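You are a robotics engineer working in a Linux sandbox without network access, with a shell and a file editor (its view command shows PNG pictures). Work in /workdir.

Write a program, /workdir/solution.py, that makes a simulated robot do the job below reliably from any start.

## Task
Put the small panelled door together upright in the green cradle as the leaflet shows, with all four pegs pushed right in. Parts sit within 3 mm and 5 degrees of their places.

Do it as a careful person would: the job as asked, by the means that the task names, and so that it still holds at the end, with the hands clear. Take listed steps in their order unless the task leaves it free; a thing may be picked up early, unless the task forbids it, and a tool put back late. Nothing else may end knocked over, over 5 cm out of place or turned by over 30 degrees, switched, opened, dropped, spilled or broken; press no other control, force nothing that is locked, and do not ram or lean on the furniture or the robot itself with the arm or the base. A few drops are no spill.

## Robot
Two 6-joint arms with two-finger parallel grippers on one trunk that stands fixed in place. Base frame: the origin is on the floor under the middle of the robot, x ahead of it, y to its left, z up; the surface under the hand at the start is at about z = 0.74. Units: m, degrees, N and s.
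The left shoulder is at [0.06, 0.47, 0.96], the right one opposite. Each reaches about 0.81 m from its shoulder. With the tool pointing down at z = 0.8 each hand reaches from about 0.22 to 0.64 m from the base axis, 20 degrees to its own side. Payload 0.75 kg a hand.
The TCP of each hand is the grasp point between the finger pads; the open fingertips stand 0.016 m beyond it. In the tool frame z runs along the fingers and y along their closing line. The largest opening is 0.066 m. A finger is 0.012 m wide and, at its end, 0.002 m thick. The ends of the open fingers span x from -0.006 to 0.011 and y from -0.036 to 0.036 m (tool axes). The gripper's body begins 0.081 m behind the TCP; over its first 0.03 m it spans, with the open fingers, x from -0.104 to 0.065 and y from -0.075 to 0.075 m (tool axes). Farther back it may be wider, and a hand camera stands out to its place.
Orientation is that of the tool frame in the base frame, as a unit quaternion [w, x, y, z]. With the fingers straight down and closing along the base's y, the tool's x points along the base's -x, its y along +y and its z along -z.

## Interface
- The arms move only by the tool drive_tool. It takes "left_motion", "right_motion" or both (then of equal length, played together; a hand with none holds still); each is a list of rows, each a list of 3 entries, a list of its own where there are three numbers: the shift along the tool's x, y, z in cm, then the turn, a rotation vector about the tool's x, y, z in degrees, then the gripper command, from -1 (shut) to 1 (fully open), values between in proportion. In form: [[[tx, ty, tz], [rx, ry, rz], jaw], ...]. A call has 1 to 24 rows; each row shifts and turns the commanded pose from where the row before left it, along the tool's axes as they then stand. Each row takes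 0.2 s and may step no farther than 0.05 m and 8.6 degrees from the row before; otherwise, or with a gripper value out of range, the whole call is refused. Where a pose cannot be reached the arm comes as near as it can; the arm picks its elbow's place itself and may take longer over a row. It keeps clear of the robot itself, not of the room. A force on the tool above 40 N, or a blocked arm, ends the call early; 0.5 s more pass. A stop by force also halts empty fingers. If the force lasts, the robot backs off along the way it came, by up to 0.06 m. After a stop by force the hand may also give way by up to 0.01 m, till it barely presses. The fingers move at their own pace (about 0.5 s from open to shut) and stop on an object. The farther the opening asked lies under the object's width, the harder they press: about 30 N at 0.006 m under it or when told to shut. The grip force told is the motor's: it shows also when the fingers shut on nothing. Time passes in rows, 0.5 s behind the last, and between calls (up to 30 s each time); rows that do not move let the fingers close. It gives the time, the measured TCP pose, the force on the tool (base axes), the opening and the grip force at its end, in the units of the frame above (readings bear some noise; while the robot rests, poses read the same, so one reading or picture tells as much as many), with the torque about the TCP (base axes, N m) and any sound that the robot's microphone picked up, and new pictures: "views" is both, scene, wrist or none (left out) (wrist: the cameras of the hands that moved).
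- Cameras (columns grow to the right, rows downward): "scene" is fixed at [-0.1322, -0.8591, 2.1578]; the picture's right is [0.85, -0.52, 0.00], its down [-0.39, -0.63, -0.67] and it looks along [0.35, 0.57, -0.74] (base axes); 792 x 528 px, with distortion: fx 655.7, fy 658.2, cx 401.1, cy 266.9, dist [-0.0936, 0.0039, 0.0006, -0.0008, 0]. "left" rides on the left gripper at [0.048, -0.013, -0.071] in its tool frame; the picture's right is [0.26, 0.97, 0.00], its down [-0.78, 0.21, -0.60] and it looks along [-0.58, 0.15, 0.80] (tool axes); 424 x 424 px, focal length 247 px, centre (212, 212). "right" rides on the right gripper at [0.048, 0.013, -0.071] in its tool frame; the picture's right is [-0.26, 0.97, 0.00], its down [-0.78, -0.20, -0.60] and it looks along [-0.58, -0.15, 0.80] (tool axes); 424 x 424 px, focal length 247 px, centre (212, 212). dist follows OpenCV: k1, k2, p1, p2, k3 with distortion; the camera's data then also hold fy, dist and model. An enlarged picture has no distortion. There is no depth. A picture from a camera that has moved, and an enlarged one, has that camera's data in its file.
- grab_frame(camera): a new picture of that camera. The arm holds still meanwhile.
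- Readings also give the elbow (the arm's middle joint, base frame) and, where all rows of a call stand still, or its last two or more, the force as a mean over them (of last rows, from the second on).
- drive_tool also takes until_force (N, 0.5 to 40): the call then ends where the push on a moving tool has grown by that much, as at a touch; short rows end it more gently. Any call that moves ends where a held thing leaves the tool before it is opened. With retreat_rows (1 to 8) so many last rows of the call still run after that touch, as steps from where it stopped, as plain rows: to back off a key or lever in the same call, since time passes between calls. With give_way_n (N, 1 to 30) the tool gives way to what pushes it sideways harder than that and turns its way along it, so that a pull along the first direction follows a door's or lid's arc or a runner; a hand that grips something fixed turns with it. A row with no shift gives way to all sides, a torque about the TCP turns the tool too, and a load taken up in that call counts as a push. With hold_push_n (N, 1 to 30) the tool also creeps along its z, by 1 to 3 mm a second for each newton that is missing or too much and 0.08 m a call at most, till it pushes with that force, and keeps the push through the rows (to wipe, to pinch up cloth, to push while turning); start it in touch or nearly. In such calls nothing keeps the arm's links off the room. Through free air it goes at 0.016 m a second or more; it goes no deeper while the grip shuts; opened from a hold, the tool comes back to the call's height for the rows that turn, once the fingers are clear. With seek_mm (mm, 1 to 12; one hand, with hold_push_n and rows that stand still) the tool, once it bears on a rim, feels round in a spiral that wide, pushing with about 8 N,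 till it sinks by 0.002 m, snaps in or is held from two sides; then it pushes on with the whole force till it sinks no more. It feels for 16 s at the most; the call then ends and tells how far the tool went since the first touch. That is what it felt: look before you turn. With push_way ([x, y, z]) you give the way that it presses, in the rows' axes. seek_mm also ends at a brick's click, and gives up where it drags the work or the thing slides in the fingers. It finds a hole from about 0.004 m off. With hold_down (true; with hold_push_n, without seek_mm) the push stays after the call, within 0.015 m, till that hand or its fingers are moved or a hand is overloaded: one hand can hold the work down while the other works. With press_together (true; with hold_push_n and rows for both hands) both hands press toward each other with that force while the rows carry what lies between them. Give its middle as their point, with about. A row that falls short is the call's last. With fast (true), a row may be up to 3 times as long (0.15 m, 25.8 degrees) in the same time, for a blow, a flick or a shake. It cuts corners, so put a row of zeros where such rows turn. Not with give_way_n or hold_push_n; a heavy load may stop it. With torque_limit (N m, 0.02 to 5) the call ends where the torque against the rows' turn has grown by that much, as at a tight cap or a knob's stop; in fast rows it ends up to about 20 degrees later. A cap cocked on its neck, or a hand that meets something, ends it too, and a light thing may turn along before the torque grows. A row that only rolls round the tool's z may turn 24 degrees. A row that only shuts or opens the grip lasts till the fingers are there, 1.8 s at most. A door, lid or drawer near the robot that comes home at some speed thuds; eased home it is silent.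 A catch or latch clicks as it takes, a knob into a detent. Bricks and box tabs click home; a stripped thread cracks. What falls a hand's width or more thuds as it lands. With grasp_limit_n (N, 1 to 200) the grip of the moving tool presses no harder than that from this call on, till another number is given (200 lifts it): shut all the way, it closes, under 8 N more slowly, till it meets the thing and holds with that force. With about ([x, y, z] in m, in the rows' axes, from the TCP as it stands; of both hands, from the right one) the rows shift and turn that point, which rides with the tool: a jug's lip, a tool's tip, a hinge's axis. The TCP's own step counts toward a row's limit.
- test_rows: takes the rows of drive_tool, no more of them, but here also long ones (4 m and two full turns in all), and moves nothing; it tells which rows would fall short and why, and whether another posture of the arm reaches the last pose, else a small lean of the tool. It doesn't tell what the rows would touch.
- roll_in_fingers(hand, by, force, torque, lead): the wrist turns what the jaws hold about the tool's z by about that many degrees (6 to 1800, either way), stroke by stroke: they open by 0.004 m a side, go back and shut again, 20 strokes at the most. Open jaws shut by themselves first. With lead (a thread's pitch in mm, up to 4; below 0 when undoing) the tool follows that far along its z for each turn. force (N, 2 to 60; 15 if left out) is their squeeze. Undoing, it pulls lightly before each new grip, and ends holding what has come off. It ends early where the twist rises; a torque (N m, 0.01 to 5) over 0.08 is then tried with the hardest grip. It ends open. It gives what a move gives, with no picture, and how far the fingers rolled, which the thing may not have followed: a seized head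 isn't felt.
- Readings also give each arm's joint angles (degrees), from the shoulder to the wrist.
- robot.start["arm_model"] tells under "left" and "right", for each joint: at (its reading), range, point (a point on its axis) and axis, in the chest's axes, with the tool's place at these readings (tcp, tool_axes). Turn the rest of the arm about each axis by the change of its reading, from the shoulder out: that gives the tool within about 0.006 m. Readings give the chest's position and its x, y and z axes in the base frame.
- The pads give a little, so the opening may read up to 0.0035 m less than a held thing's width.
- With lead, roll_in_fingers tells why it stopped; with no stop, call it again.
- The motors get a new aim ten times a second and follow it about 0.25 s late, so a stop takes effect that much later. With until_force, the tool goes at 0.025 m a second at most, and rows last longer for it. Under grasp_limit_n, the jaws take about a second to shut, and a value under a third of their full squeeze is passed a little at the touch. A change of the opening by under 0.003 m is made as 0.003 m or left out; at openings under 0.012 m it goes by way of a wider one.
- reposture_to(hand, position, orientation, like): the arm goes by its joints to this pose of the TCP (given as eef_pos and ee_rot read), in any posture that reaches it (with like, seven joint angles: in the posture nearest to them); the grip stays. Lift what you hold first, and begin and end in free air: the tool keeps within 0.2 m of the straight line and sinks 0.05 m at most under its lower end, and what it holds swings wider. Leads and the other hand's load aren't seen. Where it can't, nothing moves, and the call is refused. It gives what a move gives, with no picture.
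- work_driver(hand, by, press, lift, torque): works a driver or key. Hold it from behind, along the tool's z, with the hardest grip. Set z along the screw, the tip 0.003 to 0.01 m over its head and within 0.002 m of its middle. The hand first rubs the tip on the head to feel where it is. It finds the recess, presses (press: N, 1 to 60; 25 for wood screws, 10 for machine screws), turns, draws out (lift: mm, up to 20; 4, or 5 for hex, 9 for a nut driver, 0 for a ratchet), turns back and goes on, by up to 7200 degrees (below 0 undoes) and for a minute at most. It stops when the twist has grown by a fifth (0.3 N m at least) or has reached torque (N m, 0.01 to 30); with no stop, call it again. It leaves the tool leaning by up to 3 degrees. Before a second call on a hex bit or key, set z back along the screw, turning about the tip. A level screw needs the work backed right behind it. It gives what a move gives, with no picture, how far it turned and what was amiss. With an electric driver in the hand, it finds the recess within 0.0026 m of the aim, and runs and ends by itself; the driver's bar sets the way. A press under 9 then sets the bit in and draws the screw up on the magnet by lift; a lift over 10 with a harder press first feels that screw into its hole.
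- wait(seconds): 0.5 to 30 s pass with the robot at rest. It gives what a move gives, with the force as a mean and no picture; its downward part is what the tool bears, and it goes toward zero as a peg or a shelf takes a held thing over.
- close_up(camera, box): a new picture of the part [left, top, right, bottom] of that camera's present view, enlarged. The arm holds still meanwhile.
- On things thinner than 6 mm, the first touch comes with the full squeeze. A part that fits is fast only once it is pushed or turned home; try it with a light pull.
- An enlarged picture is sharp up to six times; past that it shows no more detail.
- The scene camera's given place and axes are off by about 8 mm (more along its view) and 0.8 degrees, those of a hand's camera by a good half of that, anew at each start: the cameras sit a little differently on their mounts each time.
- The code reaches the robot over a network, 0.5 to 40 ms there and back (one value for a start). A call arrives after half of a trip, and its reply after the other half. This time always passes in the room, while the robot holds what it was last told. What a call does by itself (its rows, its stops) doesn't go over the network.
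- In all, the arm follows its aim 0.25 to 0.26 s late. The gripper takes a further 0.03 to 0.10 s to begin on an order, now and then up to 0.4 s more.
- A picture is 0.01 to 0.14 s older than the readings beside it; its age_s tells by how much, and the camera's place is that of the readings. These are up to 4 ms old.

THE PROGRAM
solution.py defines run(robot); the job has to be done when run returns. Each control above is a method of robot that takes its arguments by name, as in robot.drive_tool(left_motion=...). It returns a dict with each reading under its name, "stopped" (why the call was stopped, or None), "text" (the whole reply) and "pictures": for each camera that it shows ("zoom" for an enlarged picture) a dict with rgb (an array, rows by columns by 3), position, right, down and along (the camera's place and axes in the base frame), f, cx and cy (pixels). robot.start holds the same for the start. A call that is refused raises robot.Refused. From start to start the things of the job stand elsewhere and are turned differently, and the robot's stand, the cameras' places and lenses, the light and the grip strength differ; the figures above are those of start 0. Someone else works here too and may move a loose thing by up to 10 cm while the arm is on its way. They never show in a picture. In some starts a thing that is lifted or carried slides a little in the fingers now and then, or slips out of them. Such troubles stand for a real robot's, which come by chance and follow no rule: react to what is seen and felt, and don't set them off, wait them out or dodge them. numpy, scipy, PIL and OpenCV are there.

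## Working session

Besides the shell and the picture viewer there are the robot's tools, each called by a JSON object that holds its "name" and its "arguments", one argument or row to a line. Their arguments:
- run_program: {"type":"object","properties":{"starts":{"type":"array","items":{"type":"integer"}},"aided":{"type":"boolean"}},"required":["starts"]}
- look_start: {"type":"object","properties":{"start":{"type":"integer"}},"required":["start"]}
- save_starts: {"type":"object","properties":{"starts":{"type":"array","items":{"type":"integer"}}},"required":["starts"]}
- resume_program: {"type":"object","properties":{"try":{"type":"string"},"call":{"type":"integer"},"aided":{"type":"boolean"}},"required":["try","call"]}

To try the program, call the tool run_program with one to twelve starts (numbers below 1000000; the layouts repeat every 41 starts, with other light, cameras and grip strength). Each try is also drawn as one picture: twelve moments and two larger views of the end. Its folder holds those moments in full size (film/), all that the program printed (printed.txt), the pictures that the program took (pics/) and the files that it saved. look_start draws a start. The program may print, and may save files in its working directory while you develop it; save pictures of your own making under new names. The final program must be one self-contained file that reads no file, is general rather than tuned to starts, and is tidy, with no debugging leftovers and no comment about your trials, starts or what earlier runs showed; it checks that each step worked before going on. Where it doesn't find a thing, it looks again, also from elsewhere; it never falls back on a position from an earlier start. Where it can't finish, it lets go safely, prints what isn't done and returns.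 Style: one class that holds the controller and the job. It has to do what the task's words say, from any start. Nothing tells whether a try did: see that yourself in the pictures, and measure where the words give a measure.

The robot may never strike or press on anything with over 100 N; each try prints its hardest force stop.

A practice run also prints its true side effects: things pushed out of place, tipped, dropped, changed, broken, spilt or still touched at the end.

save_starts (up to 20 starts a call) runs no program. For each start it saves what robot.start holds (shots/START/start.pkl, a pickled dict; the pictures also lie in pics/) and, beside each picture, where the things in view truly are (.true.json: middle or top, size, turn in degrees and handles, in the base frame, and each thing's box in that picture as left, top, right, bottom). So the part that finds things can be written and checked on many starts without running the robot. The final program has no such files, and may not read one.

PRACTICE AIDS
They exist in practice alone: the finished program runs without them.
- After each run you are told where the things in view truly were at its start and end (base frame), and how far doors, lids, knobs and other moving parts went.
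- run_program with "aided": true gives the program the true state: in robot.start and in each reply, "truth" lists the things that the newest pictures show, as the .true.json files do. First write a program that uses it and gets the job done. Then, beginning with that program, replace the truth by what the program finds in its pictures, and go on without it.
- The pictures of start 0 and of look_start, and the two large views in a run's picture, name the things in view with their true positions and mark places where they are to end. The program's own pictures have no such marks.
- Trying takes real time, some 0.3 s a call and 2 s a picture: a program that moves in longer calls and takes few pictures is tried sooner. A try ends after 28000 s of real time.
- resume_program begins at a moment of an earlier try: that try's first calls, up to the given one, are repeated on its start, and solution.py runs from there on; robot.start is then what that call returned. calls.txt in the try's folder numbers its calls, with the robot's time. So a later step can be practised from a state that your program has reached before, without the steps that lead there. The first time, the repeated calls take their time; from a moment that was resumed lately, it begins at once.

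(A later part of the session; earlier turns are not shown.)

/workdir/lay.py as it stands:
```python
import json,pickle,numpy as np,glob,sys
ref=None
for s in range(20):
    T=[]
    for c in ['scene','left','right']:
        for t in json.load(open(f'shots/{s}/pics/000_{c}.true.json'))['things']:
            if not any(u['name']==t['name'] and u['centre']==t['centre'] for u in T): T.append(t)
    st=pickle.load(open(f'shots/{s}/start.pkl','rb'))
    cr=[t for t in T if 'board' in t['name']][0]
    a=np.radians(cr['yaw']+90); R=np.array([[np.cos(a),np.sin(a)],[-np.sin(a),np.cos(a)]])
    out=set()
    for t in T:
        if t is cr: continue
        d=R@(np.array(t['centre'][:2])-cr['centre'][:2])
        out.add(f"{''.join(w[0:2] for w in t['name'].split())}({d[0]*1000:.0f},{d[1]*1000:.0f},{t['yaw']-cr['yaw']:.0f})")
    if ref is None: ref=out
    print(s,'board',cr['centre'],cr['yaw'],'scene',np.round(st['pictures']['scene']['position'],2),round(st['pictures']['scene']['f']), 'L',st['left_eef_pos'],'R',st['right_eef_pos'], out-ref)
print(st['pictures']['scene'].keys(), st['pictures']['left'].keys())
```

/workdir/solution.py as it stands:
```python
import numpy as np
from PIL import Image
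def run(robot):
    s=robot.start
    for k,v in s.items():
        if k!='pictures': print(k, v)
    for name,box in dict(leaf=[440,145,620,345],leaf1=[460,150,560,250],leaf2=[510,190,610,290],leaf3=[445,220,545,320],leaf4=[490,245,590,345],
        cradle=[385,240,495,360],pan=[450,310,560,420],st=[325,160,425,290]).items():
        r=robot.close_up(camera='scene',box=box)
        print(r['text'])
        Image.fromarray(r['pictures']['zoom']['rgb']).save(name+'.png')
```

View /workdir/m.png

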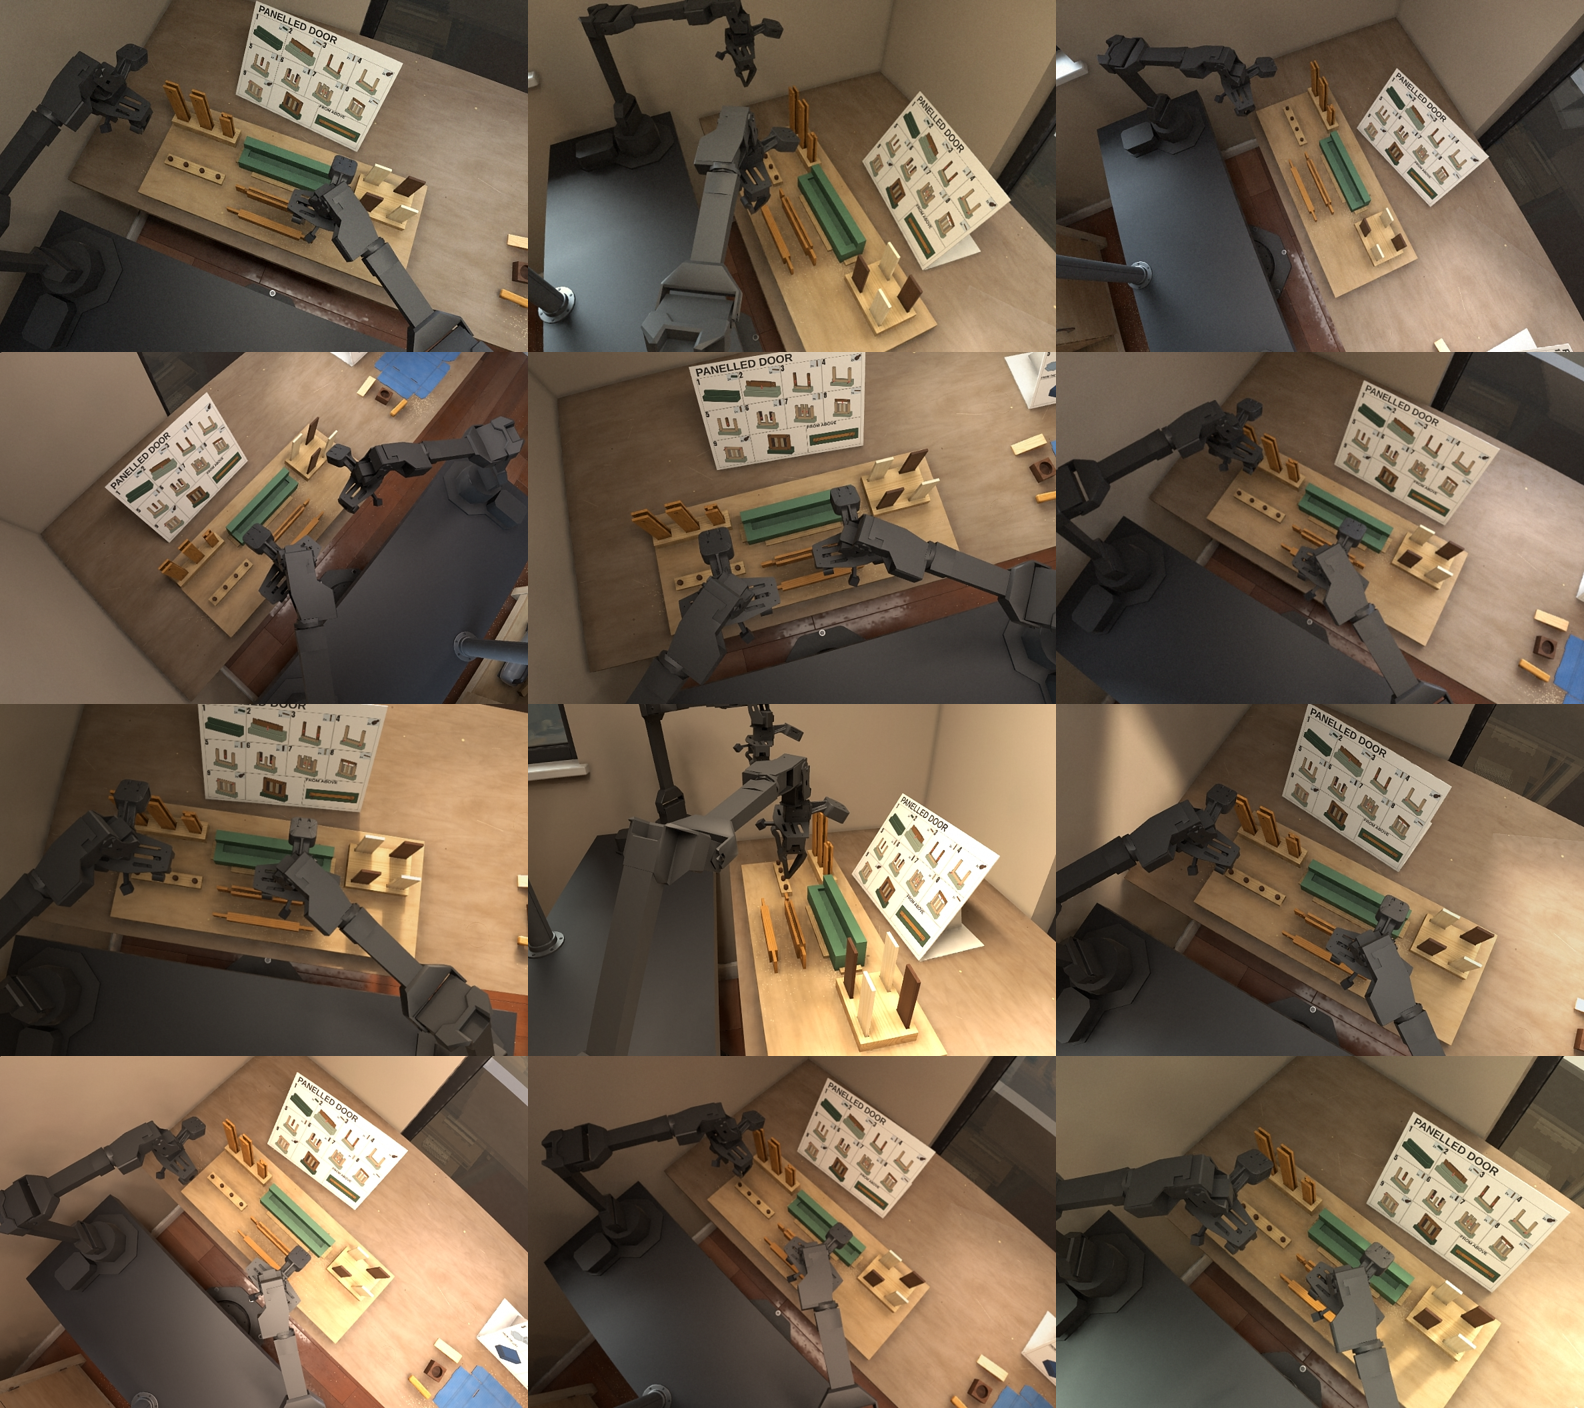

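```bash
cd /workdir; ls shots/10 shots/10/pics; head -c 600 shots/10/pics/000_scene.true.json; echo;  head -c 600 shots/10/pics/000_left.true.json; echo; python3 -c "
import pickle
st=pickle.load(open('shots/10/start.pkl','rb'))
print(st['text'])
for k,v in st['pictures'].items(): print(k,{a:b for a,b in v.items() if a!='rgb'})
"; sed -i "s/    cr=\[t for t in T if 'board' in t\['name'\]\]\[0\]/    cr=[t for t in T if 'board' in t['name']]\n    if not cr: print(s,[(t['name'],t['centre']) for t in T][:3]); continue\n    cr=cr[0]/" lay.py; python3 lay.py | tail -12
```

```text
shots/10:
pics
start.pkl

shots/10/pics:
000_left.json
000_left.png
000_left.true.json
000_right.json
000_right.png
000_right.true.json
000_scene.json
000_scene.png
000_scene.true.json
{"time_s": 0.0, "things": [{"name": "wide bottom rail", "centre": [0.47, 0.07, 0.781], "size": [0.25, 0.044, 0.02], "yaw": -90.0, "tilt": 90, "foot_top_z": [0.759, 0.803], "box": [373, 227, 417, 323]}, {"name": "narrow top rail", "centre": [0.405, 0.07, 0.777], "size": [0.25, 0.036, 0.02], "yaw": -90.0, "tilt": 90, "foot_top_z": [0.759, 0.795], "box": [348, 239, 392, 333]}, {"name": "oak stile", "centre": [0.61, 0.42, 0.864], "size": [0.036, 0.21, 0.02], "yaw": -90.0, "tilt": 90, "foot_top_z": [0.759, 0.969], "box": [381, 90, 396, 146]}, {"name": "oak stile", "centre": [0.61, 0.345, 0.864], "s
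{"time_s": 0.0, "things": [{"name": "wide bottom rail", "centre": [0.47, 0.07, 0.781], "size": [0.25, 0.044, 0.02], "yaw": -90.0, "tilt": 90, "foot_top_z": [0.759, 0.803], "box": [0, 107, 138, 157]}, {"name": "narrow top rail", "centre": [0.405, 0.07, 0.777], "size": [0.25, 0.036, 0.02], "yaw": -90.0, "tilt": 90, "foot_top_z": [0.759, 0.795], "box": [0, 63, 143, 118]}, {"name": "oak stile", "centre": [0.61, 0.42, 0.864], "size": [0.036, 0.21, 0.02], "yaw": -90.0, "tilt": 90, "foot_top_z": [0.759, 0.969], "box": [222, 230, 255, 310]}, {"name": "oak stile", "centre": [0.61, 0.345, 0.864], "size"
t: 0.0
left_eef_pos: [0.3222, 0.2675, 1.1259]
left_ee_rot: [-0.007, 0.001, 1.0, 0.006]
left_force: [0.4, 0.0, 0.0]
left_ft_torque: [0.0, 0.0, -0.04]
left_grip_width: 0.066
left_grasp_force: 0.1
left_joint angles: [37.7, -3.3, 0.0, 81.3, 0.0, 103.2, 37.5]
left_elbow: [0.0928, 0.4442, 1.2628]
right_eef_pos: [0.383, -0.6336, 0.9903]
right_ee_rot: [-0.011, 0.002, 1.0, 0.006]
right_force: [0.0, 0.0, 0.0]
right_ft_torque: [-0.01, 0.02, -0.01]
right_grip_width: 0.066
right_grasp_force: 0.0
right_joint angles: [-26.9, 2.9, 0.0, 100.0, 0.0, 78.6, -26.7]
right_elbow: [0.1269, -0.504, 1.2569]
chest position: [0.0, -0.0001, 0.9601]
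chest axes: [[1.0, 0.0004, 0.0], [-0.0004, 1.0, 0.0], [0.0, 0.0, 1.0]]
scene {'position': array([ 0.3446, -0.272 ,  1.9222]), 'right': array([ 0.9167, -0.3996,  0.    ]), 'down': array([-0.3787, -0.8688, -0.319 ]), 'along': array([ 0.1275,  0.2924, -0.9478]), 'f': 493.9, 'cx': 401.1, 'cy': 266.9, 'fy': 495.8, 'dist': array([-0.0936,  0.0039,  0.0006, -0.0008,  0.    ]), 'model': 'radial', 'age_s': 0.028}
right {'position': array([ 0.3363, -0.6211,  1.0621]), 'right': array([0.2601, 0.9656, 0.0057]), 'down': array([ 0.7882, -0.2158,  0.5764]), 'along': array([ 0.5578, -0.1454, -0.8171]), 'f': 246.9, 'cx': 212.0, 'cy': 212.0, 'age_s': 0.04}
left {'position': array([0.2751, 0.2542, 1.1975]), 'right': array([-0.2541,  0.967 ,  0.0158]), 'down': array([0.7847, 0.1966, 0.5879]), 'along': array([ 0.5654,  0.1618, -0.8088]), 'f': 246.9, 'cx': 212.0, 'cy': 212.0, 'age_s': 0.039}
9 board [0.47, 0.02, 0.767] -90.0 scene [ 0.21 -0.49  1.63] 532 L [0.3944, 0.3296, 1.0941] R [0.285, -0.0395, 1.0597] set()
10 [('wide bottom rail', [0.47, 0.07, 0.781]), ('narrow top rail', [0.405, 0.07, 0.777]), ('oak stile', [0.61, 0.42, 0.864])]
11 board [0.52, 0.07, 0.767] -90.0 scene [0.33 0.33 1.75] 446 L [0.3446, 0.238, 1.0771] R [0.3483, -0.0513, 1.0223] set()
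12 board [0.47, 0.02, 0.767] -90.0 scene [0.24 0.1  1.8 ] 616 L [0.2983, 0.1922, 1.0907] R [0.3496, -0.0355, 0.9967] set()
13 board [0.47, 0.02, 0.767] -90.0 scene [ 0.18 -0.09  1.77] 504 L [0.4379, 0.2911, 1.0215] R [0.2844, -0.047, 1.0373] set()
14 board [0.42, 0.02, 0.767] -90.0 scene [ 0.22 -0.    1.79] 624 L [0.3411, 0.2425, 1.0856] R [0.3495, -0.0365, 0.9967] {'padole(301,3,4)'}
15 board [0.42, 0.02, 0.767] -90.0 scene [ 0.25 -0.7   1.37] 556 L [0.3254, 0.2637, 1.0884] R [0.3494, -0.0383, 0.9965] {'padole(305,75,4)'}
16 board [0.47, 0.02, 0.767] -90.0 scene [ 0.23 -0.05  1.81] 598 L [0.3769, 0.3088, 1.0438] R [0.3445, -0.071, 1.0351] set()
17 board [0.52, 0.07, 0.767] -90.0 scene [ 0.34 -0.02  1.8 ] 447 L [0.4008, 0.3843, 1.0302] R [0.3503, -0.0244, 0.9965] set()
18 board [0.47, 0.02, 0.767] -90.0 scene [ 0.21 -0.15  1.76] 452 L [0.4046, 0.2872, 1.0217] R [0.344, -0.0743, 0.9975] set()
19 board [0.47, 0.02, 0.767] -90.0 scene [ 0.22 -0.12  1.78] 598 L [0.3043, 0.1824, 1.1177] R [0.349, -0.0439, 0.9971] set()
dict_keys(['position', 'right', 'down', 'along', 'f', 'cx', 'cy', 'fy', 'dist', 'model', 'age_s', 'rgb']) dict_keys(['position', 'right', 'down', 'along', 'f', 'cx', 'cy', 'age_s', 'rgb'])
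```

```bash
cd /workdir; mkdir -p dev; cat > dev/lib0.py <<'EOF'
import numpy as np, pickle, time
from PIL import Image
from scipy.spatial.transform import Rotation as Rot
np.set_printoptions(precision=4,suppress=True,linewidth=200)
DOWN=np.array([[-1.,0,0],[0,1,0],[0,0,-1]])
def rx(a): return Rot.from_euler('x',a,degrees=True).as_matrix()
def ry(a): return Rot.from_euler('y',a,degrees=True).as_matrix()
def rz(a): return Rot.from_euler('z',a,degrees=True).as_matrix()
def q2R(q): return Rot.from_quat([q[1],q[2],q[3],q[0]]).as_matrix()
def R2q(R):
    q=Rot.from_matrix(R).as_quat(); return [float(q[3]),float(q[0]),float(q[1]),float(q[2])]
def rv(R): return Rot.from_matrix(R).as_rotvec(degrees=True)
class B:
    def __init__(s,robot):
        s.r=robot; s.last=dict(robot.start); s.jaw={'left':1.,'right':1.}
        s.cmd={h:s.pose(h) for h in ('left','right')}; s.n=0; s.log=[]
    def pose(s,h): return np.array(s.last[h+'_eef_pos']),q2R(s.last[h+'_ee_rot'])
    def rows(s,h,p,R,jaw,step=0.04,dstep=8.0,nmin=1):
        p0,R0=s.cmd[h]; p=np.array(p,float)
        w=rv(R0.T@R); n=max(nmin,int(np.ceil(np.linalg.norm(p-p0)/step)),int(np.ceil(np.linalg.norm(w)/dstep)))
        out=[];Rc=R0
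        for i in range(n):
            out.append([(Rc.T@(p-p0)/n*100).tolist(),(w/n).tolist(),float(jaw)])
            Rc=Rc@Rot.from_rotvec(w/n,degrees=True).as_matrix()
        return out
    def go(s,h,p,R=None,jaw=None,step=0.04,dstep=8.0,nmin=1,still=0,quiet=False,**kw):
        if jaw is not None: s.jaw[h]=jaw
        if R is None: R=s.cmd[h][1]
        if p is None: p=s.cmd[h][0]
        rows=s.rows(h,p,R,s.jaw[h],step,dstep,nmin)+[[[0,0,0],[0,0,0],s.jaw[h]]]*still
        for i in range(0,len(rows),24):
            r=s.r.drive_tool(**{h+'_motion':rows[i:i+24]},**kw); s.last.update(r)
            if r['stopped']: print('STOP',r['text']); break
        s.cmd[h]=(np.array(p,float),R)
        pm,Rm=s.pose(h)
        if not quiet: print(h,'t',r['t'],'cmd',np.array(p),'err mm',((pm-p)*1000).round(1),'deg',rv(Rm@R.T).round(2),'F',r.get(h+'_force'),'w',r.get(h+'_grip_width'),'q',r.get(h+'_joint angles'))
        return r
    def snap(s,cam,name,box=None):
        if box is None: r=s.r.grab_frame(camera=cam); pic=r['pictures'][cam]
        else: r=s.r.close_up(camera=cam,box=[int(b) for b in box]); pic=r['pictures']['zoom']
        Image.fromarray(pic['rgb']).save(name+'.png')
        d=dict(pic); d['state']={k:v for k,v in s.last.items() if k not in('pictures','text','arm_model')}; d['truth']=r.get('truth'); d['cam']=cam; d['cmd']=dict(s.cmd)
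        pickle.dump(d,open(name+'.pkl','wb'))
        return pic
def proj(pic,P):
    d=np.atleast_2d(P)-pic['position']
    z=d@pic['along']
    return np.stack([pic['cx']+pic['f']*(d@pic['right'])/z,pic['cy']+pic['f']*(d@pic['down'])/z],-1)
EOF
cat > dev/e1.py <<'EOF'
def run(robot):
    b=B(robot)
    r=b.go('right',None); print(r['text']); print([k for k in r])
    b.go('right',None); b.go('right',None)
    b.go('right',[0.35,-0.3,1.05],DOWN)
    b.go('right',None); b.go('right',None)
    b.go('left',[0.40,0.2,1.1],DOWN)
    b.go('left',[0.55,0.0,1.05],ry(-10)@DOWN)
    b.snap('left','leaf')
    b.snap('scene','sc1')
    for i,(x,y) in enumerate([(60,60),(212,60),(60,212),(212,212)]):
        b.snap('left',f'leafz{i}',[x,y,x+152,y+152])
    b.go('left',[0.47,0.0,0.92],DOWN)
    b.snap('left','cr1')
    b.go('left',[0.42,0.09,0.86],ry(-20)@DOWN)
    b.snap('left','cr2')
    b.go('left',[0.38,0.09,0.86],DOWN)
    b.snap('left','rail1')
    b.go('left',[0.40,0.27,0.86],DOWN)
    b.snap('left','peg1')
    b.go('left',[0.42,0.27,0.92],ry(-30)@DOWN)
    b.snap('left','st1')
    b.go('left',[0.42,0.27,1.03],DOWN)
    b.go('left',[0.56,0.29,1.03],DOWN)
    b.snap('left','st2')
EOF
cat dev/lib0.py dev/e1.py > solution.py
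```

```text
(no output)
```

{"name": "run_program", "arguments": {
  "starts": [0],
  "aided": true
}}

```text
start 0: the program ran to its end; ended at 19 s after 27 calls; force stops 0; side effects: none; picture: runs/003_start0/film.png
truly, at the start (base frame, m): wide bottom rail middle [0.42, 0.02, 0.781], turned -90.0 degrees; narrow top rail middle [0.355, 0.02, 0.777], turned -90.0 degrees; oak stile middle [0.56, 0.37, 0.864], turned -90.0 degrees; oak stile middle [0.56, 0.295, 0.864], turned -90.0 degrees; oak muntin middle [0.56, 0.225, 0.832], turned -90.0 degrees; walnut panel middle [0.49, -0.205, 0.833], turned -90.0 degrees; maple panel middle [0.49, -0.295, 0.833], turned -90.0 degrees; maple panel middle [0.57, -0.205, 0.833], turned -90.0 degrees; walnut panel middle [0.57, -0.295, 0.833], turned -90.0 degrees; walnut peg middle [0.43, 0.355, 0.775], turned -90.0 degrees; walnut peg middle [0.43, 0.305, 0.775], turned -90.0 degrees; walnut peg middle [0.43, 0.255, 0.775], turned -90.0 degrees; walnut peg middle [0.43, 0.205, 0.775], turned -90.0 degrees; door cradle middle [0.52, 0.02, 0.797], turned -90.0 degrees; panelled door kit board middle [0.47, 0.02, 0.767], turned -90.0 degrees
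truly, at the end (base frame, m): wide bottom rail middle [0.42, 0.02, 0.781], turned -90.0 degrees; narrow top rail middle [0.355, 0.02, 0.777], turned -90.0 degrees; oak stile middle [0.56, 0.37, 0.864], turned -90.0 degrees; oak stile middle [0.56, 0.295, 0.864], turned -90.0 degrees; oak muntin middle [0.56, 0.225, 0.832], turned -90.0 degrees; walnut panel middle [0.49, -0.205, 0.833], turned -90.0 degrees; maple panel middle [0.49, -0.295, 0.833], turned -90.0 degrees; maple panel middle [0.57, -0.205, 0.833], turned -90.0 degrees; walnut panel middle [0.57, -0.295, 0.833], turned -90.0 degrees; walnut peg middle [0.43, 0.355, 0.775], turned -90.0 degrees; walnut peg middle [0.43, 0.305, 0.775], turned -90.0 degrees; walnut peg middle [0.43, 0.255, 0.775], turned -90.0 degrees; walnut peg middle [0.43, 0.205, 0.775], turned -90.0 degrees
p_force', 'left_joint angles', 'left_elbow', 'right_eef_pos', 'right_ee_rot', 'right_force', 'right_mean force', 'right_ft_torque', 'right_grip_width', 'right_grasp_force', 'right_joint angles', 'right_elbow', "right joints allow a turn about the tool's z of", 'chest position', 'chest axes', 'truth', 'pictures']
right t 1.6 cmd [ 0.343  -0.0807  1.0327] err mm [-0.2  0.   0. ] deg [-0.    0.11 -0.  ] F [1.2, 1.9, 2.3] w 0.066 q [53.9, 26.4, 0.0, 57.8, 0.1, 97.0, 53.5]
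right t 2.3 cmd [ 0.343  -0.0807  1.0327] err mm [-0.2 -0.1  0. ] deg [-0.    0.11 -0.  ] F [1.5, 2.7, 1.1] w 0.066 q [53.9, 26.4, 0.0, 57.8, 0.1, 97.0, 53.5]
right t 4.0 cmd [ 0.35 -0.3   1.05] err mm [-1.2  1.9 -1.8] deg [-0.11  0.46 -0.23] F [3.4, 2.2, 1.4] w 0.066 q [30.7, -4.1, 0.0, 97.1, 0.2, 87.4, 30.8]
right t 4.7 cmd [ 0.35 -0.3   1.05] err mm [-1.8  2.1 -2.7] deg [ 0.11  0.46 -0.11] F [4.1, 3.1, 2.0] w 0.066 q [30.7, -4.2, 0.0, 97.4, 0.3, 87.2, 30.7]
right t 5.4 cmd [ 0.35 -0.3   1.05] err mm [-1.9  2.1 -2.7] deg [ 0.11  0.46 -0.23] F [4.4, 3.0, 2.5] w 0.066 q [30.6, -4.3, 0.0, 97.4, 0.3, 87.2, 30.7]
left t 6.6 cmd [0.4 0.2 1.1] err mm [-1.7  1.8  2.6] deg [ 0.23  0.34 -0.23] F [-5.6, 4.0, -4.0] w 0.066 q [38.4, 16.4, 0.0, 59.8, 0.0, 104.3, 38.2]
left t 7.8 cmd [0.55 0.   1.05] err mm [-94.8 129.1  30.5] deg [0.32 6.56 0.26] F [-3.7, 3.7, -2.8] w 0.066 q [41.7, 44.5, 0.0, 16.0, -2.8, 117.2, 40.6]
left t 10.8 cmd [0.47 0.   0.92] err mm [-105.3  128.1   35.6] deg [ 0.57  6.42 -0.11] F [5.6, -5.9, -1.1] w 0.066 q [46.4, 24.7, 0.0, 75.6, 4.3, 84.6, 45.6]
left t 12.1 cmd [0.42 0.09 0.86] err mm [-114.3  124.9   45.9] deg [0.32 6.79 0.17] F [2.5, -3.3, -0.8] w 0.066 q [52.0, 2.0, 0.0, 119.7, -13.5, 51.2, 60.0]
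left t 13.4 cmd [0.38 0.09 0.86] err mm [-118.9  128.3   50.9] deg [ 0.34  5.62 -0.23] F [-4.4, 3.4, -0.5] w 0.066 q [48.9, 2.8, 0.0, 116.6, 4.4, 64.6, 46.6]
left t 15.1 cmd [0.4  0.27 0.86] err mm [-115.7  123.1   50.8] deg [-0.46  5.84  0.11] F [5.3, -2.3, -1.2] w 0.066 q [17.0, -11.2, 0.0, 132.6, 2.5, 64.1, 15.9]
left t 16.6 cmd [0.42 0.27 0.92] err mm [-111.4  126.    48.8] deg [-0.5   6.46  0.1 ] F [3.6, -0.1, 1.5] w 0.066 q [23.1, -30.3, 0.0, 139.2, -11.2, 49.8, 29.0]
left t 18.1 cmd [0.42 0.27 1.03] err mm [-99.5 125.6  42.9] deg [-0.11  5.96 -0.11] F [-4.0, 0.0, -2.5] w 0.066 q [14.7, -12.9, 0.0, 101.8, 1.6, 96.9, 14.7]
left t 19.5 cmd [0.56 0.29 1.03] err mm [-103.6  124.    28.9] deg [-0.57  6.65 -0.11] F [-6.1, 0.7, -2.4] w 0.066 q [7.3, 12.6, 0.0, 74.1, 1.4, 99.9, 7.3]
```

```bash
cd /workdir; head -c 2500 runs/003_start0/printed.txt; cat runs/003_start0/calls.txt | head -20 | cut -c1-250; cat > dev/mont.py <<'EOF'
import sys
from PIL import Image, ImageDraw
def mont(files,cols,size=None,out='/workdir/m.png',rot=False):
    ims=[Image.open(f).convert('RGB') for f in files]
    if rot: ims=[m.rotate(180) if m.width==m.height else m for m in ims]
    if size: ims=[m.resize((size,int(m.height*size/m.width)),Image.LANCZOS) for m in ims]
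    w=max(m.width for m in ims);h=max(m.height for m in ims)
    W=Image.new('RGB',(w*cols,h*((len(ims)+cols-1)//cols)))
    for i,m in enumerate(ims):
        W.paste(m,(w*(i%cols),h*(i//cols))); ImageDraw.Draw(W).text((w*(i%cols)+2,h*(i//cols)+2),files[i].split('/')[-1][:-4],fill=(0,255,255))
    W.save(out)
if __name__=='__main__':
    a=sys.argv[1:]; rot='-r' in a; a=[x for x in a if x!='-r']
    mont(a[2:],int(a[0]),int(a[1]) or None,rot=rot)
EOF
cd runs/003_start0; python3 ../../dev/mont.py 3 0 -r leaf.png leafz0.png leafz3.png cr1.png peg1.png st2.png
```

```text
right t 0.8 cmd [ 0.343  -0.0807  1.0327] err mm [-0.2  0.   0. ] deg [-0.    0.11 -0.  ] F [2.2, 2.4, 1.4] w 0.066 q [53.9, 26.4, 0.0, 57.8, 0.1, 97.0, 53.5]
t: 0.8
left_eef_pos: [0.37, 0.2771, 1.0733]
left_ee_rot: [-0.01, 0.001, 1.0, 0.007]
left_force: [-2.7, 1.0, -1.1]
left_mean force: [-1.9, 1.29, -1.5]
left_ft_torque: [-0.05, -0.02, 0.05]
left_grip_width: 0.066
left_grasp_force: 0.1
left_joint angles: [31.9, 2.1, 0.0, 85.0, 0.0, 94.4, 31.8]
left_elbow: [0.1199, 0.4332, 1.2581]
right_eef_pos: [0.3428, -0.0807, 1.0327]
right_ee_rot: [-0.007, -0.004, 1.0, -0.008]
right_force: [2.2, 2.4, 1.4]
right_mean force: [1.28, 2.12, 0.89]
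right_ft_torque: [-0.05, -0.03, 0.0]
right_grip_width: 0.066
right_grasp_force: 0.1
right_joint angles: [53.9, 26.4, 0.0, 57.8, 0.1, 97.0, 53.5]
right_elbow: [0.1701, -0.3191, 1.2021]
right joints allow a turn about the tool's z of: [120.0, -220.0]
chest position: [0.0002, 0.0001, 0.9599]
chest axes: [[1.0, 0.0, 0.0], [0.0, 1.0, 0.0], [0.0, 0.0, 1.0]]
['stopped', 'text', 't', 'left_eef_pos', 'left_ee_rot', 'left_force', 'left_mean force', 'left_ft_torque', 'left_grip_width', 'left_grasp_force', 'left_joint angles', 'left_elbow', 'right_eef_pos', 'right_ee_rot', 'right_force', 'right_mean force', 'right_ft_torque', 'right_grip_width', 'right_grasp_force', 'right_joint angles', 'right_elbow', "right joints allow a turn about the tool's z of", 'chest position', 'chest axes', 'truth', 'pictures']
right t 1.6 cmd [ 0.343  -0.0807  1.0327] err mm [-0.2  0.   0. ] deg [-0.    0.11 -0.  ] F [1.2, 1.9, 2.3] w 0.066 q [53.9, 26.4, 0.0, 57.8, 0.1, 97.0, 53.5]
right t 2.3 cmd [ 0.343  -0.0807  1.0327] err mm [-0.2 -0.1  0. ] deg [-0.    0.11 -0.  ] F [1.5, 2.7, 1.1] w 0.066 q [53.9, 26.4, 0.0, 57.8, 0.1, 97.0, 53.5]
right t 4.0 cmd [ 0.35 -0.3   1.05] err mm [-1.2  1.9 -1.8] deg [-0.11  0.46 -0.23] F [3.4, 2.2, 1.4] w 0.066 q [30.7, -4.1, 0.0, 97.1, 0.2, 87.4, 30.8]
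right t 4.7 cmd [ 0.35 -0.3   1.05] err mm [-1.8  2.1 -2.7] deg [ 0.11  0.46 -0.11] F [4.1, 3.1, 2.0] w 0.066 q [30.7, -4.2, 0.0, 97.4, 0.3, 87.2, 30.7]
right t 5.4 cmd [ 0.35 -0.3   1.05] err mm [-1.9  2.1 -2.7] deg [ 0.11  0.46 -0.23] F [4.4, 3.0, 2.5] w 0.066 q [30.6, -4.3, 0.0, 97.4, 0.3, 87.2, 30.7]
left t 6.6 cmd [0.4 0.2 1.1] err mm [-1.7  1.8  2.6] deg [ 0.23  0.34 -0.23] F [-5.6, 4.0, -4.0] w 0.066 q [38.4, 16.4, 0.0, 59.8, 0.0, 104.3, 38.2]
left t 7.8 cmd [0.55 0.   1.05] err mm [-94.8 129.1  30.5] deg [0.32 6.56 0.26] F [-3.7, 3.7, -2.8] w 0.066 q [41.7, 44.5, 0.0, 16.01 0.8 s drive_tool
2 1.6 s drive_tool
3 2.3 s drive_tool
4 4.0 s drive_tool
5 4.7 s drive_tool
6 5.4 s drive_tool
7 6.6 s drive_tool
8 7.8 s drive_tool
9 7.8 s grab_frame
10 8.0 s grab_frame
11 8.4 s close_up
12 8.6 s close_up
13 8.8 s close_up
14 9.1 s close_up
15 10.8 s drive_tool
16 10.8 s grab_frame
17 12.1 s drive_tool
18 12.1 s grab_frame
19 13.4 s drive_tool
20 13.4 s grab_frame
```

View /workdir/m.png

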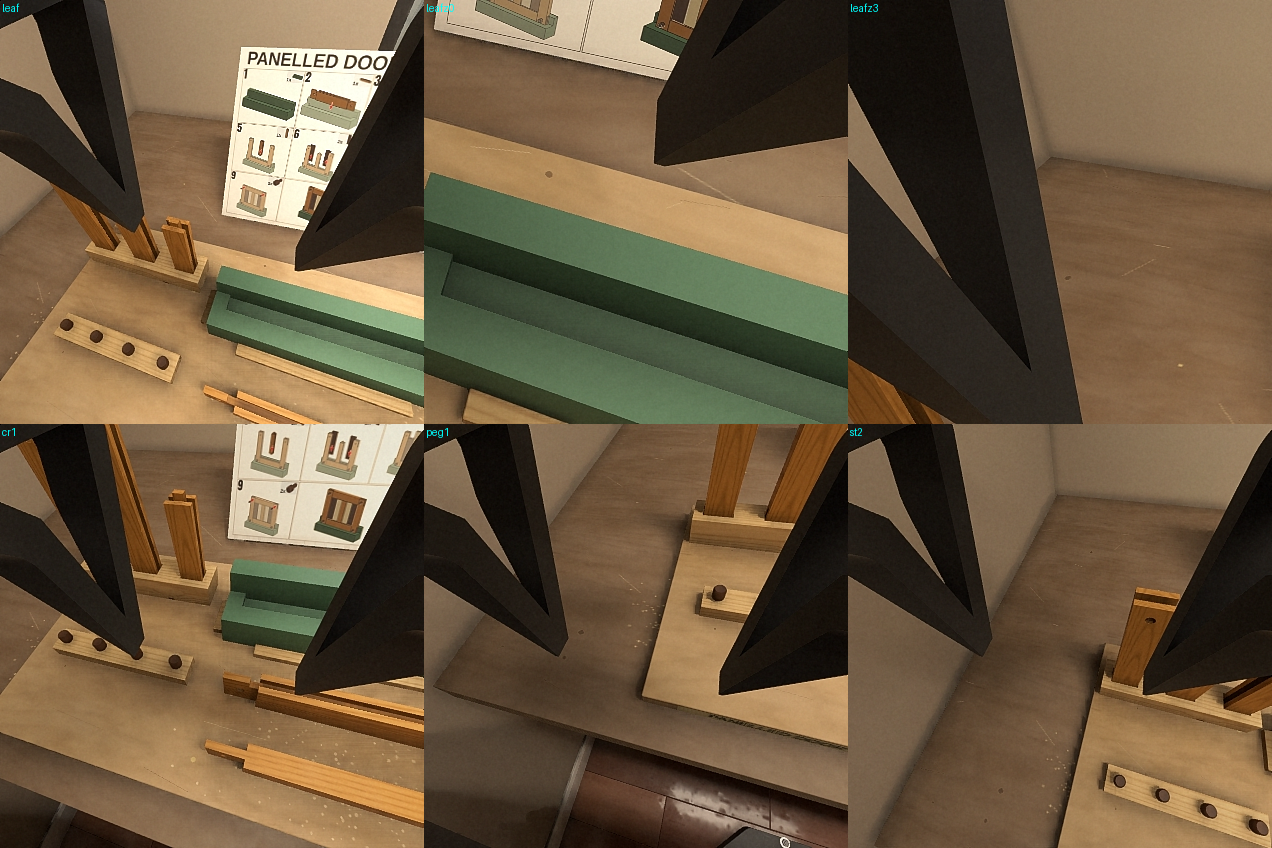

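```bash
cd /workdir; cat > dev/kin.py <<'EOF'
SH={'left':np.array([0.06,0.47,0.96]),'right':np.array([0.06,-0.47,0.96])}
L1,L2,L3,A1=0.3059,0.3,0.1997,11.31
def fk(h,q):
    sg=-1 if h=='left' else 1
    R=rz(sg*q[0]); R1=R@ry(q[1]+A1); e=SH[h]+R1[:,2]*L1
    R2=R@ry(q[1]+q[3]); w=e+R2[:,2]*L2
    R3=R2@rz(sg*q[4])@ry(q[5])@rz(sg*q[6])
    return w+R3[:,2]*L3,R3,e,w
def ik(h,p,R,flip=False):
    sg=-1 if h=='left' else 1
    w=np.array(p)-R[:,2]*L3-SH[h]; d=np.linalg.norm(w)
    if d>L1+L2: return None,d
    q0=np.degrees(np.arctan2(w[1],w[0])); r=np.hypot(w[0],w[1])
    el=np.degrees(np.arccos((d*d-L1*L1-L2*L2)/(2*L1*L2)))
    a=np.degrees(np.arctan2(r,w[2]))-np.degrees(np.arctan2(L2*np.sin(np.radians(el)),L1+L2*np.cos(np.radians(el))))
    q1=a-A1; q3=el+A1
    M=(rz(q0)@ry(q1+q3)).T@R
    q5=np.degrees(np.arccos(np.clip(M[2,2],-1,1))); s=-1 if flip else 1
    q4=np.degrees(np.arctan2(s*M[1,2],s*M[0,2])); q6=np.degrees(np.arctan2(s*M[2,1],-s*M[2,0]))
    return np.array([sg*q0,q1,0,q3,sg*q4,s*q5,sg*q6]),d
CAMP={'left':np.array([0.048,-0.013,-0.071]),'right':np.array([0.048,0.013,-0.071])}
EOF
cat dev/lib0.py dev/kin.py > dev/base.py; cat > dev/t1.py <<'EOF'
from base import *
import glob
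for f in sorted(glob.glob('/workdir/runs/003_start0/*.pkl'))[:7]:
    d=pickle.load(open(f,'rb')); st=d['state']
    for h in ('left','right'):
        q=st[h+'_joint angles']; p,R,e,w=fk(h,q); R0=q2R(st[h+'_ee_rot'])
        print(h,((p-st[h+'_eef_pos'])*1000).round(1),rv(R@R0.T).round(2),q,ik(h,st[h+'_eef_pos'],R0)[0].round(1))
    if d['cam']=='left':
        R0=q2R(st['left_ee_rot']); print('   cam',R0.T@(d['position']-st['left_eef_pos']),R0.T@d['right'],R0.T@d['down'],R0.T@d['along'],d['f'],d['cx'],d['cy'])
EOF
cd dev; python3 t1.py
```

```text
left [ 0.4 -0.1 -0.2] [-0.02  0.04 -0.1 ] [46.4, 24.7, 0.0, 75.6, 4.3, 84.6, 45.6] [46.4 24.6  0.  75.7  4.3 84.6 45.7]
right [ 0.4  0.4 -0.1] [-0.04  0.   -0.01] [30.6, -4.3, 0.0, 97.5, 0.4, 87.1, 30.7] [30.6 -4.4  0.  97.6  0.4 87.1 30.6]
   cam [ 0.0481 -0.0125 -0.0712] [ 0.2555  0.9668 -0.0014] [-0.7762  0.2044 -0.5965] [-0.5764  0.1535  0.8026] 246.9 212.0 212.0
left [ 0.  -0.4 -0.4] [-0.04  0.12  0.05] [52.0, 2.0, 0.0, 119.7, -13.5, 51.2, 60.0] [ 52.    1.9   0.  119.8 -13.7  51.2  60.1]
right [0.4 0.4 0.5] [ 0.01 -0.08  0.11] [30.6, -4.4, 0.0, 97.5, 0.4, 87.1, 30.7] [30.6 -4.4  0.  97.6  0.4 87.1 30.8]
   cam [ 0.0481 -0.0122 -0.0712] [ 0.2565  0.9665 -0.0005] [-0.7758  0.2056 -0.5965] [-0.5765  0.1534  0.8026] 246.9 212.0 212.0
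left [ 0.4  0.1 -0.2] [-0.    0.08  0.  ] [41.7, 44.5, 0.0, 16.0, -2.8, 117.2, 40.6] [ 41.8  44.    0.   17.   -2.9 116.7  40.7]
right [ 0.3  0.2 -0.1] [-0.04  0.   -0.01] [30.6, -4.3, 0.0, 97.5, 0.4, 87.1, 30.7] [30.6 -4.4  0.  97.6  0.4 87.1 30.7]
   cam [ 0.048  -0.0124 -0.0708] [ 0.2566  0.9665 -0.003 ] [-0.777   0.2045 -0.5954] [-0.5748  0.1552  0.8034] 246.9 212.0 212.0
left [ 0.4  0.1 -0.2] [-0.    0.08  0.  ] [41.7, 44.5, 0.0, 16.0, -2.8, 117.2, 40.6] [ 41.8  44.    0.   17.   -2.9 116.7  40.7]
right [ 0.3  0.2 -0.1] [-0.04  0.   -0.01] [30.6, -4.3, 0.0, 97.5, 0.4, 87.1, 30.7] [30.6 -4.4  0.  97.6  0.4 87.1 30.7]
   cam [ 0.0482 -0.0121 -0.0721] [0.2569 0.9664 0.0006] [-0.775   0.2063 -0.5974] [-0.5775  0.1531  0.8019] 688.6 424.0 424.0
left [ 0.4  0.1 -0.2] [-0.    0.08  0.  ] [41.7, 44.5, 0.0, 16.0, -2.8, 117.2, 40.6] [ 41.8  44.    0.   17.   -2.9 116.7  40.7]
right [ 0.3  0.2 -0.1] [-0.04  0.   -0.01] [30.6, -4.3, 0.0, 97.5, 0.4, 87.1, 30.7] [30.6 -4.4  0.  97.6  0.4 87.1 30.7]
   cam [ 0.0482 -0.0121 -0.0721] [0.2569 0.9664 0.0006] [-0.775   0.2063 -0.5975] [-0.5775  0.153   0.8019] 688.6 0.0 424.0
left [ 0.4  0.1 -0.2] [-0.    0.08  0.  ] [41.7, 44.5, 0.0, 16.0, -2.8, 117.2, 40.6] [ 41.8  44.    0.   17.   -2.9 116.7  40.7]
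right [ 0.3  0.2 -0.1] [-0.04  0.   -0.01] [30.6, -4.3, 0.0, 97.5, 0.4, 87.1, 30.7] [30.6 -4.4  0.  97.6  0.4 87.1 30.7]
   cam [ 0.0482 -0.0121 -0.0722] [0.2568 0.9664 0.0007] [-0.7749  0.2063 -0.5975] [-0.5776  0.1529  0.8019] 688.6 424.0 0.0
left [ 0.4  0.1 -0.2] [-0.    0.08  0.  ] [41.7, 44.5, 0.0, 16.0, -2.8, 117.2, 40.6] [ 41.8  44.    0.   17.   -2.9 116.7  40.7]
right [ 0.3  0.2 -0.1] [-0.04  0.   -0.01] [30.6, -4.3, 0.0, 97.5, 0.4, 87.1, 30.7] [30.6 -4.4  0.  97.6  0.4 87.1 30.7]
   cam [ 0.0482 -0.0121 -0.0722] [0.2568 0.9664 0.0008] [-0.7749  0.2063 -0.5975] [-0.5776  0.1529  0.8018] 688.6 0.0 0.0
```

```bash
cd /workdir/dev; cat > t1.py <<'EOF'
from base import *
import json
c=json.load(open('/workdir/runs/002_start0/pics/001_zoom.json'))
def ray(u,v): return np.array(c['along'])+np.array(c['right'])*(u-c['cx'])/c['f']+np.array(c['down'])*(v-c['cy'])/c['f']
P=np.array(c['position'])
for uv in [(172,259),(416,506),(551,427)]:
    d=ray(*uv); print(P+d*(0.74-P[2])/d[2])
for uv in [(300,34),(584,272)]:
  for z in (0.93,0.95,0.97):
    d=ray(*uv); print(uv,P+d*(z-P[2])/d[2])
EOF
python3 t1.py
```

```text
[0.7016 0.2453 0.74  ]
[ 0.7167 -0.177   0.74  ]
[ 0.9055 -0.1719  0.74  ]
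(300, 34) [0.9173 0.3188 0.93  ]
(300, 34) [0.9002 0.2996 0.95  ]
(300, 34) [0.8831 0.2804 0.97  ]
(584, 272) [ 0.9306 -0.1329  0.93  ]
(584, 272) [ 0.9133 -0.1448  0.95  ]
(584, 272) [ 0.896  -0.1566  0.97  ]
```

```bash
cd /workdir; cat > dev/look.py <<'EOF'
def camrot(h):
    s=1 if h=='left' else -1
    M=np.array([[0.256*s,0.9666,0],[-0.776,0.205*s,-0.5965],[-0.5765,0.1535*s,0.8026]]).T
    U,_,V=np.linalg.svd(M); return U@V
def lookpose(h,c,t,down=(0,0,1)):
    c=np.array(c,float); a=np.array(t)-c; a/=np.linalg.norm(a)
    r=np.cross(down,a); r/=np.linalg.norm(r); d=np.cross(a,r)
    R=np.stack([r,d,a],1)@camrot(h).T
    return c-R@CAMP[h],R
def golook(b,h,c,t,down=(0,0,1),rep=False):
    p,R=lookpose(h,c,t,down); q,d=ik(h,p,R)
    print('look',p,None if q is None else q.round(0),round(d,3))
    if q is None: return False
    b.go(h,p,R,still=2); return True
def zoomat(b,h,name,P,half):
    R=b.pose(h)[1]; C=R@camrot(h); d=C.T@(np.array(P)-b.pose(h)[0]-R@CAMP[h])
    u,v=212+246.9*d[:2]/d[2]; u=np.clip(u,half,424-half); v=np.clip(v,half,424-half)
    b.snap(h,name,[u-half,v-half,u+half,v+half])
EOF
cat > dev/e2.py <<'EOF'
def run(robot):
    b=B(robot)
    b.go('right',[0.30,-0.35,1.05],DOWN)
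    b.go('left',[0.37,0.25,1.15],DOWN)
    def cell(i,j):
        v=0.297*(1-0.12-0.285*(j+0.5)); return np.array([0.71+v*0.5,0.24-0.41*(i+0.5)/4,0.74+v*0.866])
    for i in range(4):
        h='left'
        c=np.array([0.45,0.2-0.05*i,1.05])
        t=cell(i,1); t[2]+=0.1
        golook(b,h,c,t)
        b.snap(h,f'col{i}')
        for j in range(3): zoomat(b,h,f'c{j}{i}',cell(i,j),48)
EOF
cat dev/lib0.py dev/kin.py dev/look.py > dev/base.py; cat dev/base.py dev/e2.py > solution.py
```

```text
(no output)
```

{"name": "run_program", "arguments": {
  "starts": [0]
}}

```text
start 0: the program ran to its end; ended at 12 s after 22 calls; force stops 0; side effects: none; picture: runs/004_start0/film.png
truly, at the start (base frame, m): wide bottom rail middle [0.42, 0.02, 0.781], turned -90.0 degrees; narrow top rail middle [0.355, 0.02, 0.777], turned -90.0 degrees; oak stile middle [0.56, 0.37, 0.864], turned -90.0 degrees; oak stile middle [0.56, 0.295, 0.864], turned -90.0 degrees; oak muntin middle [0.56, 0.225, 0.832], turned -90.0 degrees; walnut panel middle [0.49, -0.205, 0.833], turned -90.0 degrees; maple panel middle [0.49, -0.295, 0.833], turned -90.0 degrees; maple panel middle [0.57, -0.205, 0.833], turned -90.0 degrees; walnut panel middle [0.57, -0.295, 0.833], turned -90.0 degrees; walnut peg middle [0.43, 0.355, 0.775], turned -90.0 degrees; walnut peg middle [0.43, 0.305, 0.775], turned -90.0 degrees; walnut peg middle [0.43, 0.255, 0.775], turned -90.0 degrees; walnut peg middle [0.43, 0.205, 0.775], turned -90.0 degrees; door cradle middle [0.52, 0.02, 0.797], turned -90.0 degrees; panelled door kit board middle [0.47, 0.02, 0.767], turned -90.0 degrees
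truly, at the end (base frame, m): wide bottom rail middle [0.42, 0.02, 0.781], turned -90.0 degrees; narrow top rail middle [0.355, 0.02, 0.777], turned -90.0 degrees; oak stile middle [0.56, 0.37, 0.864], turned -90.0 degrees; oak stile middle [0.56, 0.295, 0.864], turned -90.0 degrees; oak muntin middle [0.56, 0.225, 0.832], turned -90.0 degrees; walnut panel middle [0.49, -0.205, 0.833], turned -90.0 degrees; maple panel middle [0.49, -0.295, 0.833], turned -90.0 degrees; maple panel middle [0.57, -0.205, 0.833], turned -90.0 degrees; walnut panel middle [0.57, -0.295, 0.833], turned -90.0 degrees; walnut peg middle [0.43, 0.355, 0.775], turned -90.0 degrees; walnut peg middle [0.43, 0.305, 0.775], turned -90.0 degrees; walnut peg middle [0.43, 0.255, 0.775], turned -90.0 degrees; walnut peg middle [0.43, 0.205, 0.775], turned -90.0 degrees; door cradle middle [0.52, 0.02, 0.797], turned -90.0 degrees; panelled door kit board middle [0.47, 0.02, 0.767], turned -90.0 degrees; panelled door leaflet middle [0.817, 0.009, 0.873], turned -88.0 degrees
right t 2.0 cmd [ 0.3  -0.35  1.05] err mm [ 0.8  0.  -3.5] deg [ 0.46  0.   -0.34] F [3.6, 2.0, 2.0] w 0.066 q [26.1, -17.1, 0.0, 110.5, 0.5, 86.4, 26.5]
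left t 3.1 cmd [0.37 0.25 1.15] err mm [ 0.2  3.8 -1.9] deg [0. 0. 0.] F [-4.4, 3.6, -3.6] w 0.066 q [34.9, 6.8, 0.0, 64.4, 0.0, 109.0, 34.9]
look [0.5326 0.1974 1.0238] [ 37.  17.   0.  82. -26.  52.  32.] 0.495
left t 5.2 cmd [0.5326 0.1974 1.0238] err mm [ 2.3 -0.6  6.4] deg [-0.16 -0.24 -0.25] F [1.6, -0.5, 3.0] w 0.066 q [37.2, 17.3, 0.0, 80.3, -25.8, 53.0, 30.4]
look [0.5313 0.1344 1.0242] [ 42.  23.   0.  73. -23.  53.  25.] 0.52
left t 7.4 cmd [0.5313 0.1344 1.0242] err mm [-0.8 -0.6 -1.5] deg [0.34 0.26 0.09] F [-5.8, 5.6, -2.8] w 0.066 q [41.8, 23.1, 0.0, 72.8, -23.1, 53.2, 24.7]
look [0.5283 0.0724 1.0251] [ 45.  30.   0.  62. -19.  54.  17.] 0.547
left t 9.5 cmd [0.5283 0.0724 1.0251] err mm [-0.7  0.1 -1.2] deg [0.29 0.24 0.02] F [-6.5, 5.9, -2.0] w 0.066 q [45.4, 30.0, 0.0, 61.7, -19.3, 55.0, 17.2]
look [0.5242 0.012  1.0263] [ 49.  39.   0.  47. -16.  58.  10.] 0.577
left t 11.6 cmd [0.5242 0.012  1.0263] err mm [ 0.7  0.7 -1. ] deg [0.61 0.12 0.05] F [-6.5, 7.8, -2.5] w 0.066 q [48.6, 39.3, 0.0, 45.6, -15.7, 59.5, 9.9]
```

```bash
cd /workdir/runs/004_start0; python3 ../../dev/mont.py 4 0 -r c0?.png c1?.png c2?.png
```

```text
(no output)
```

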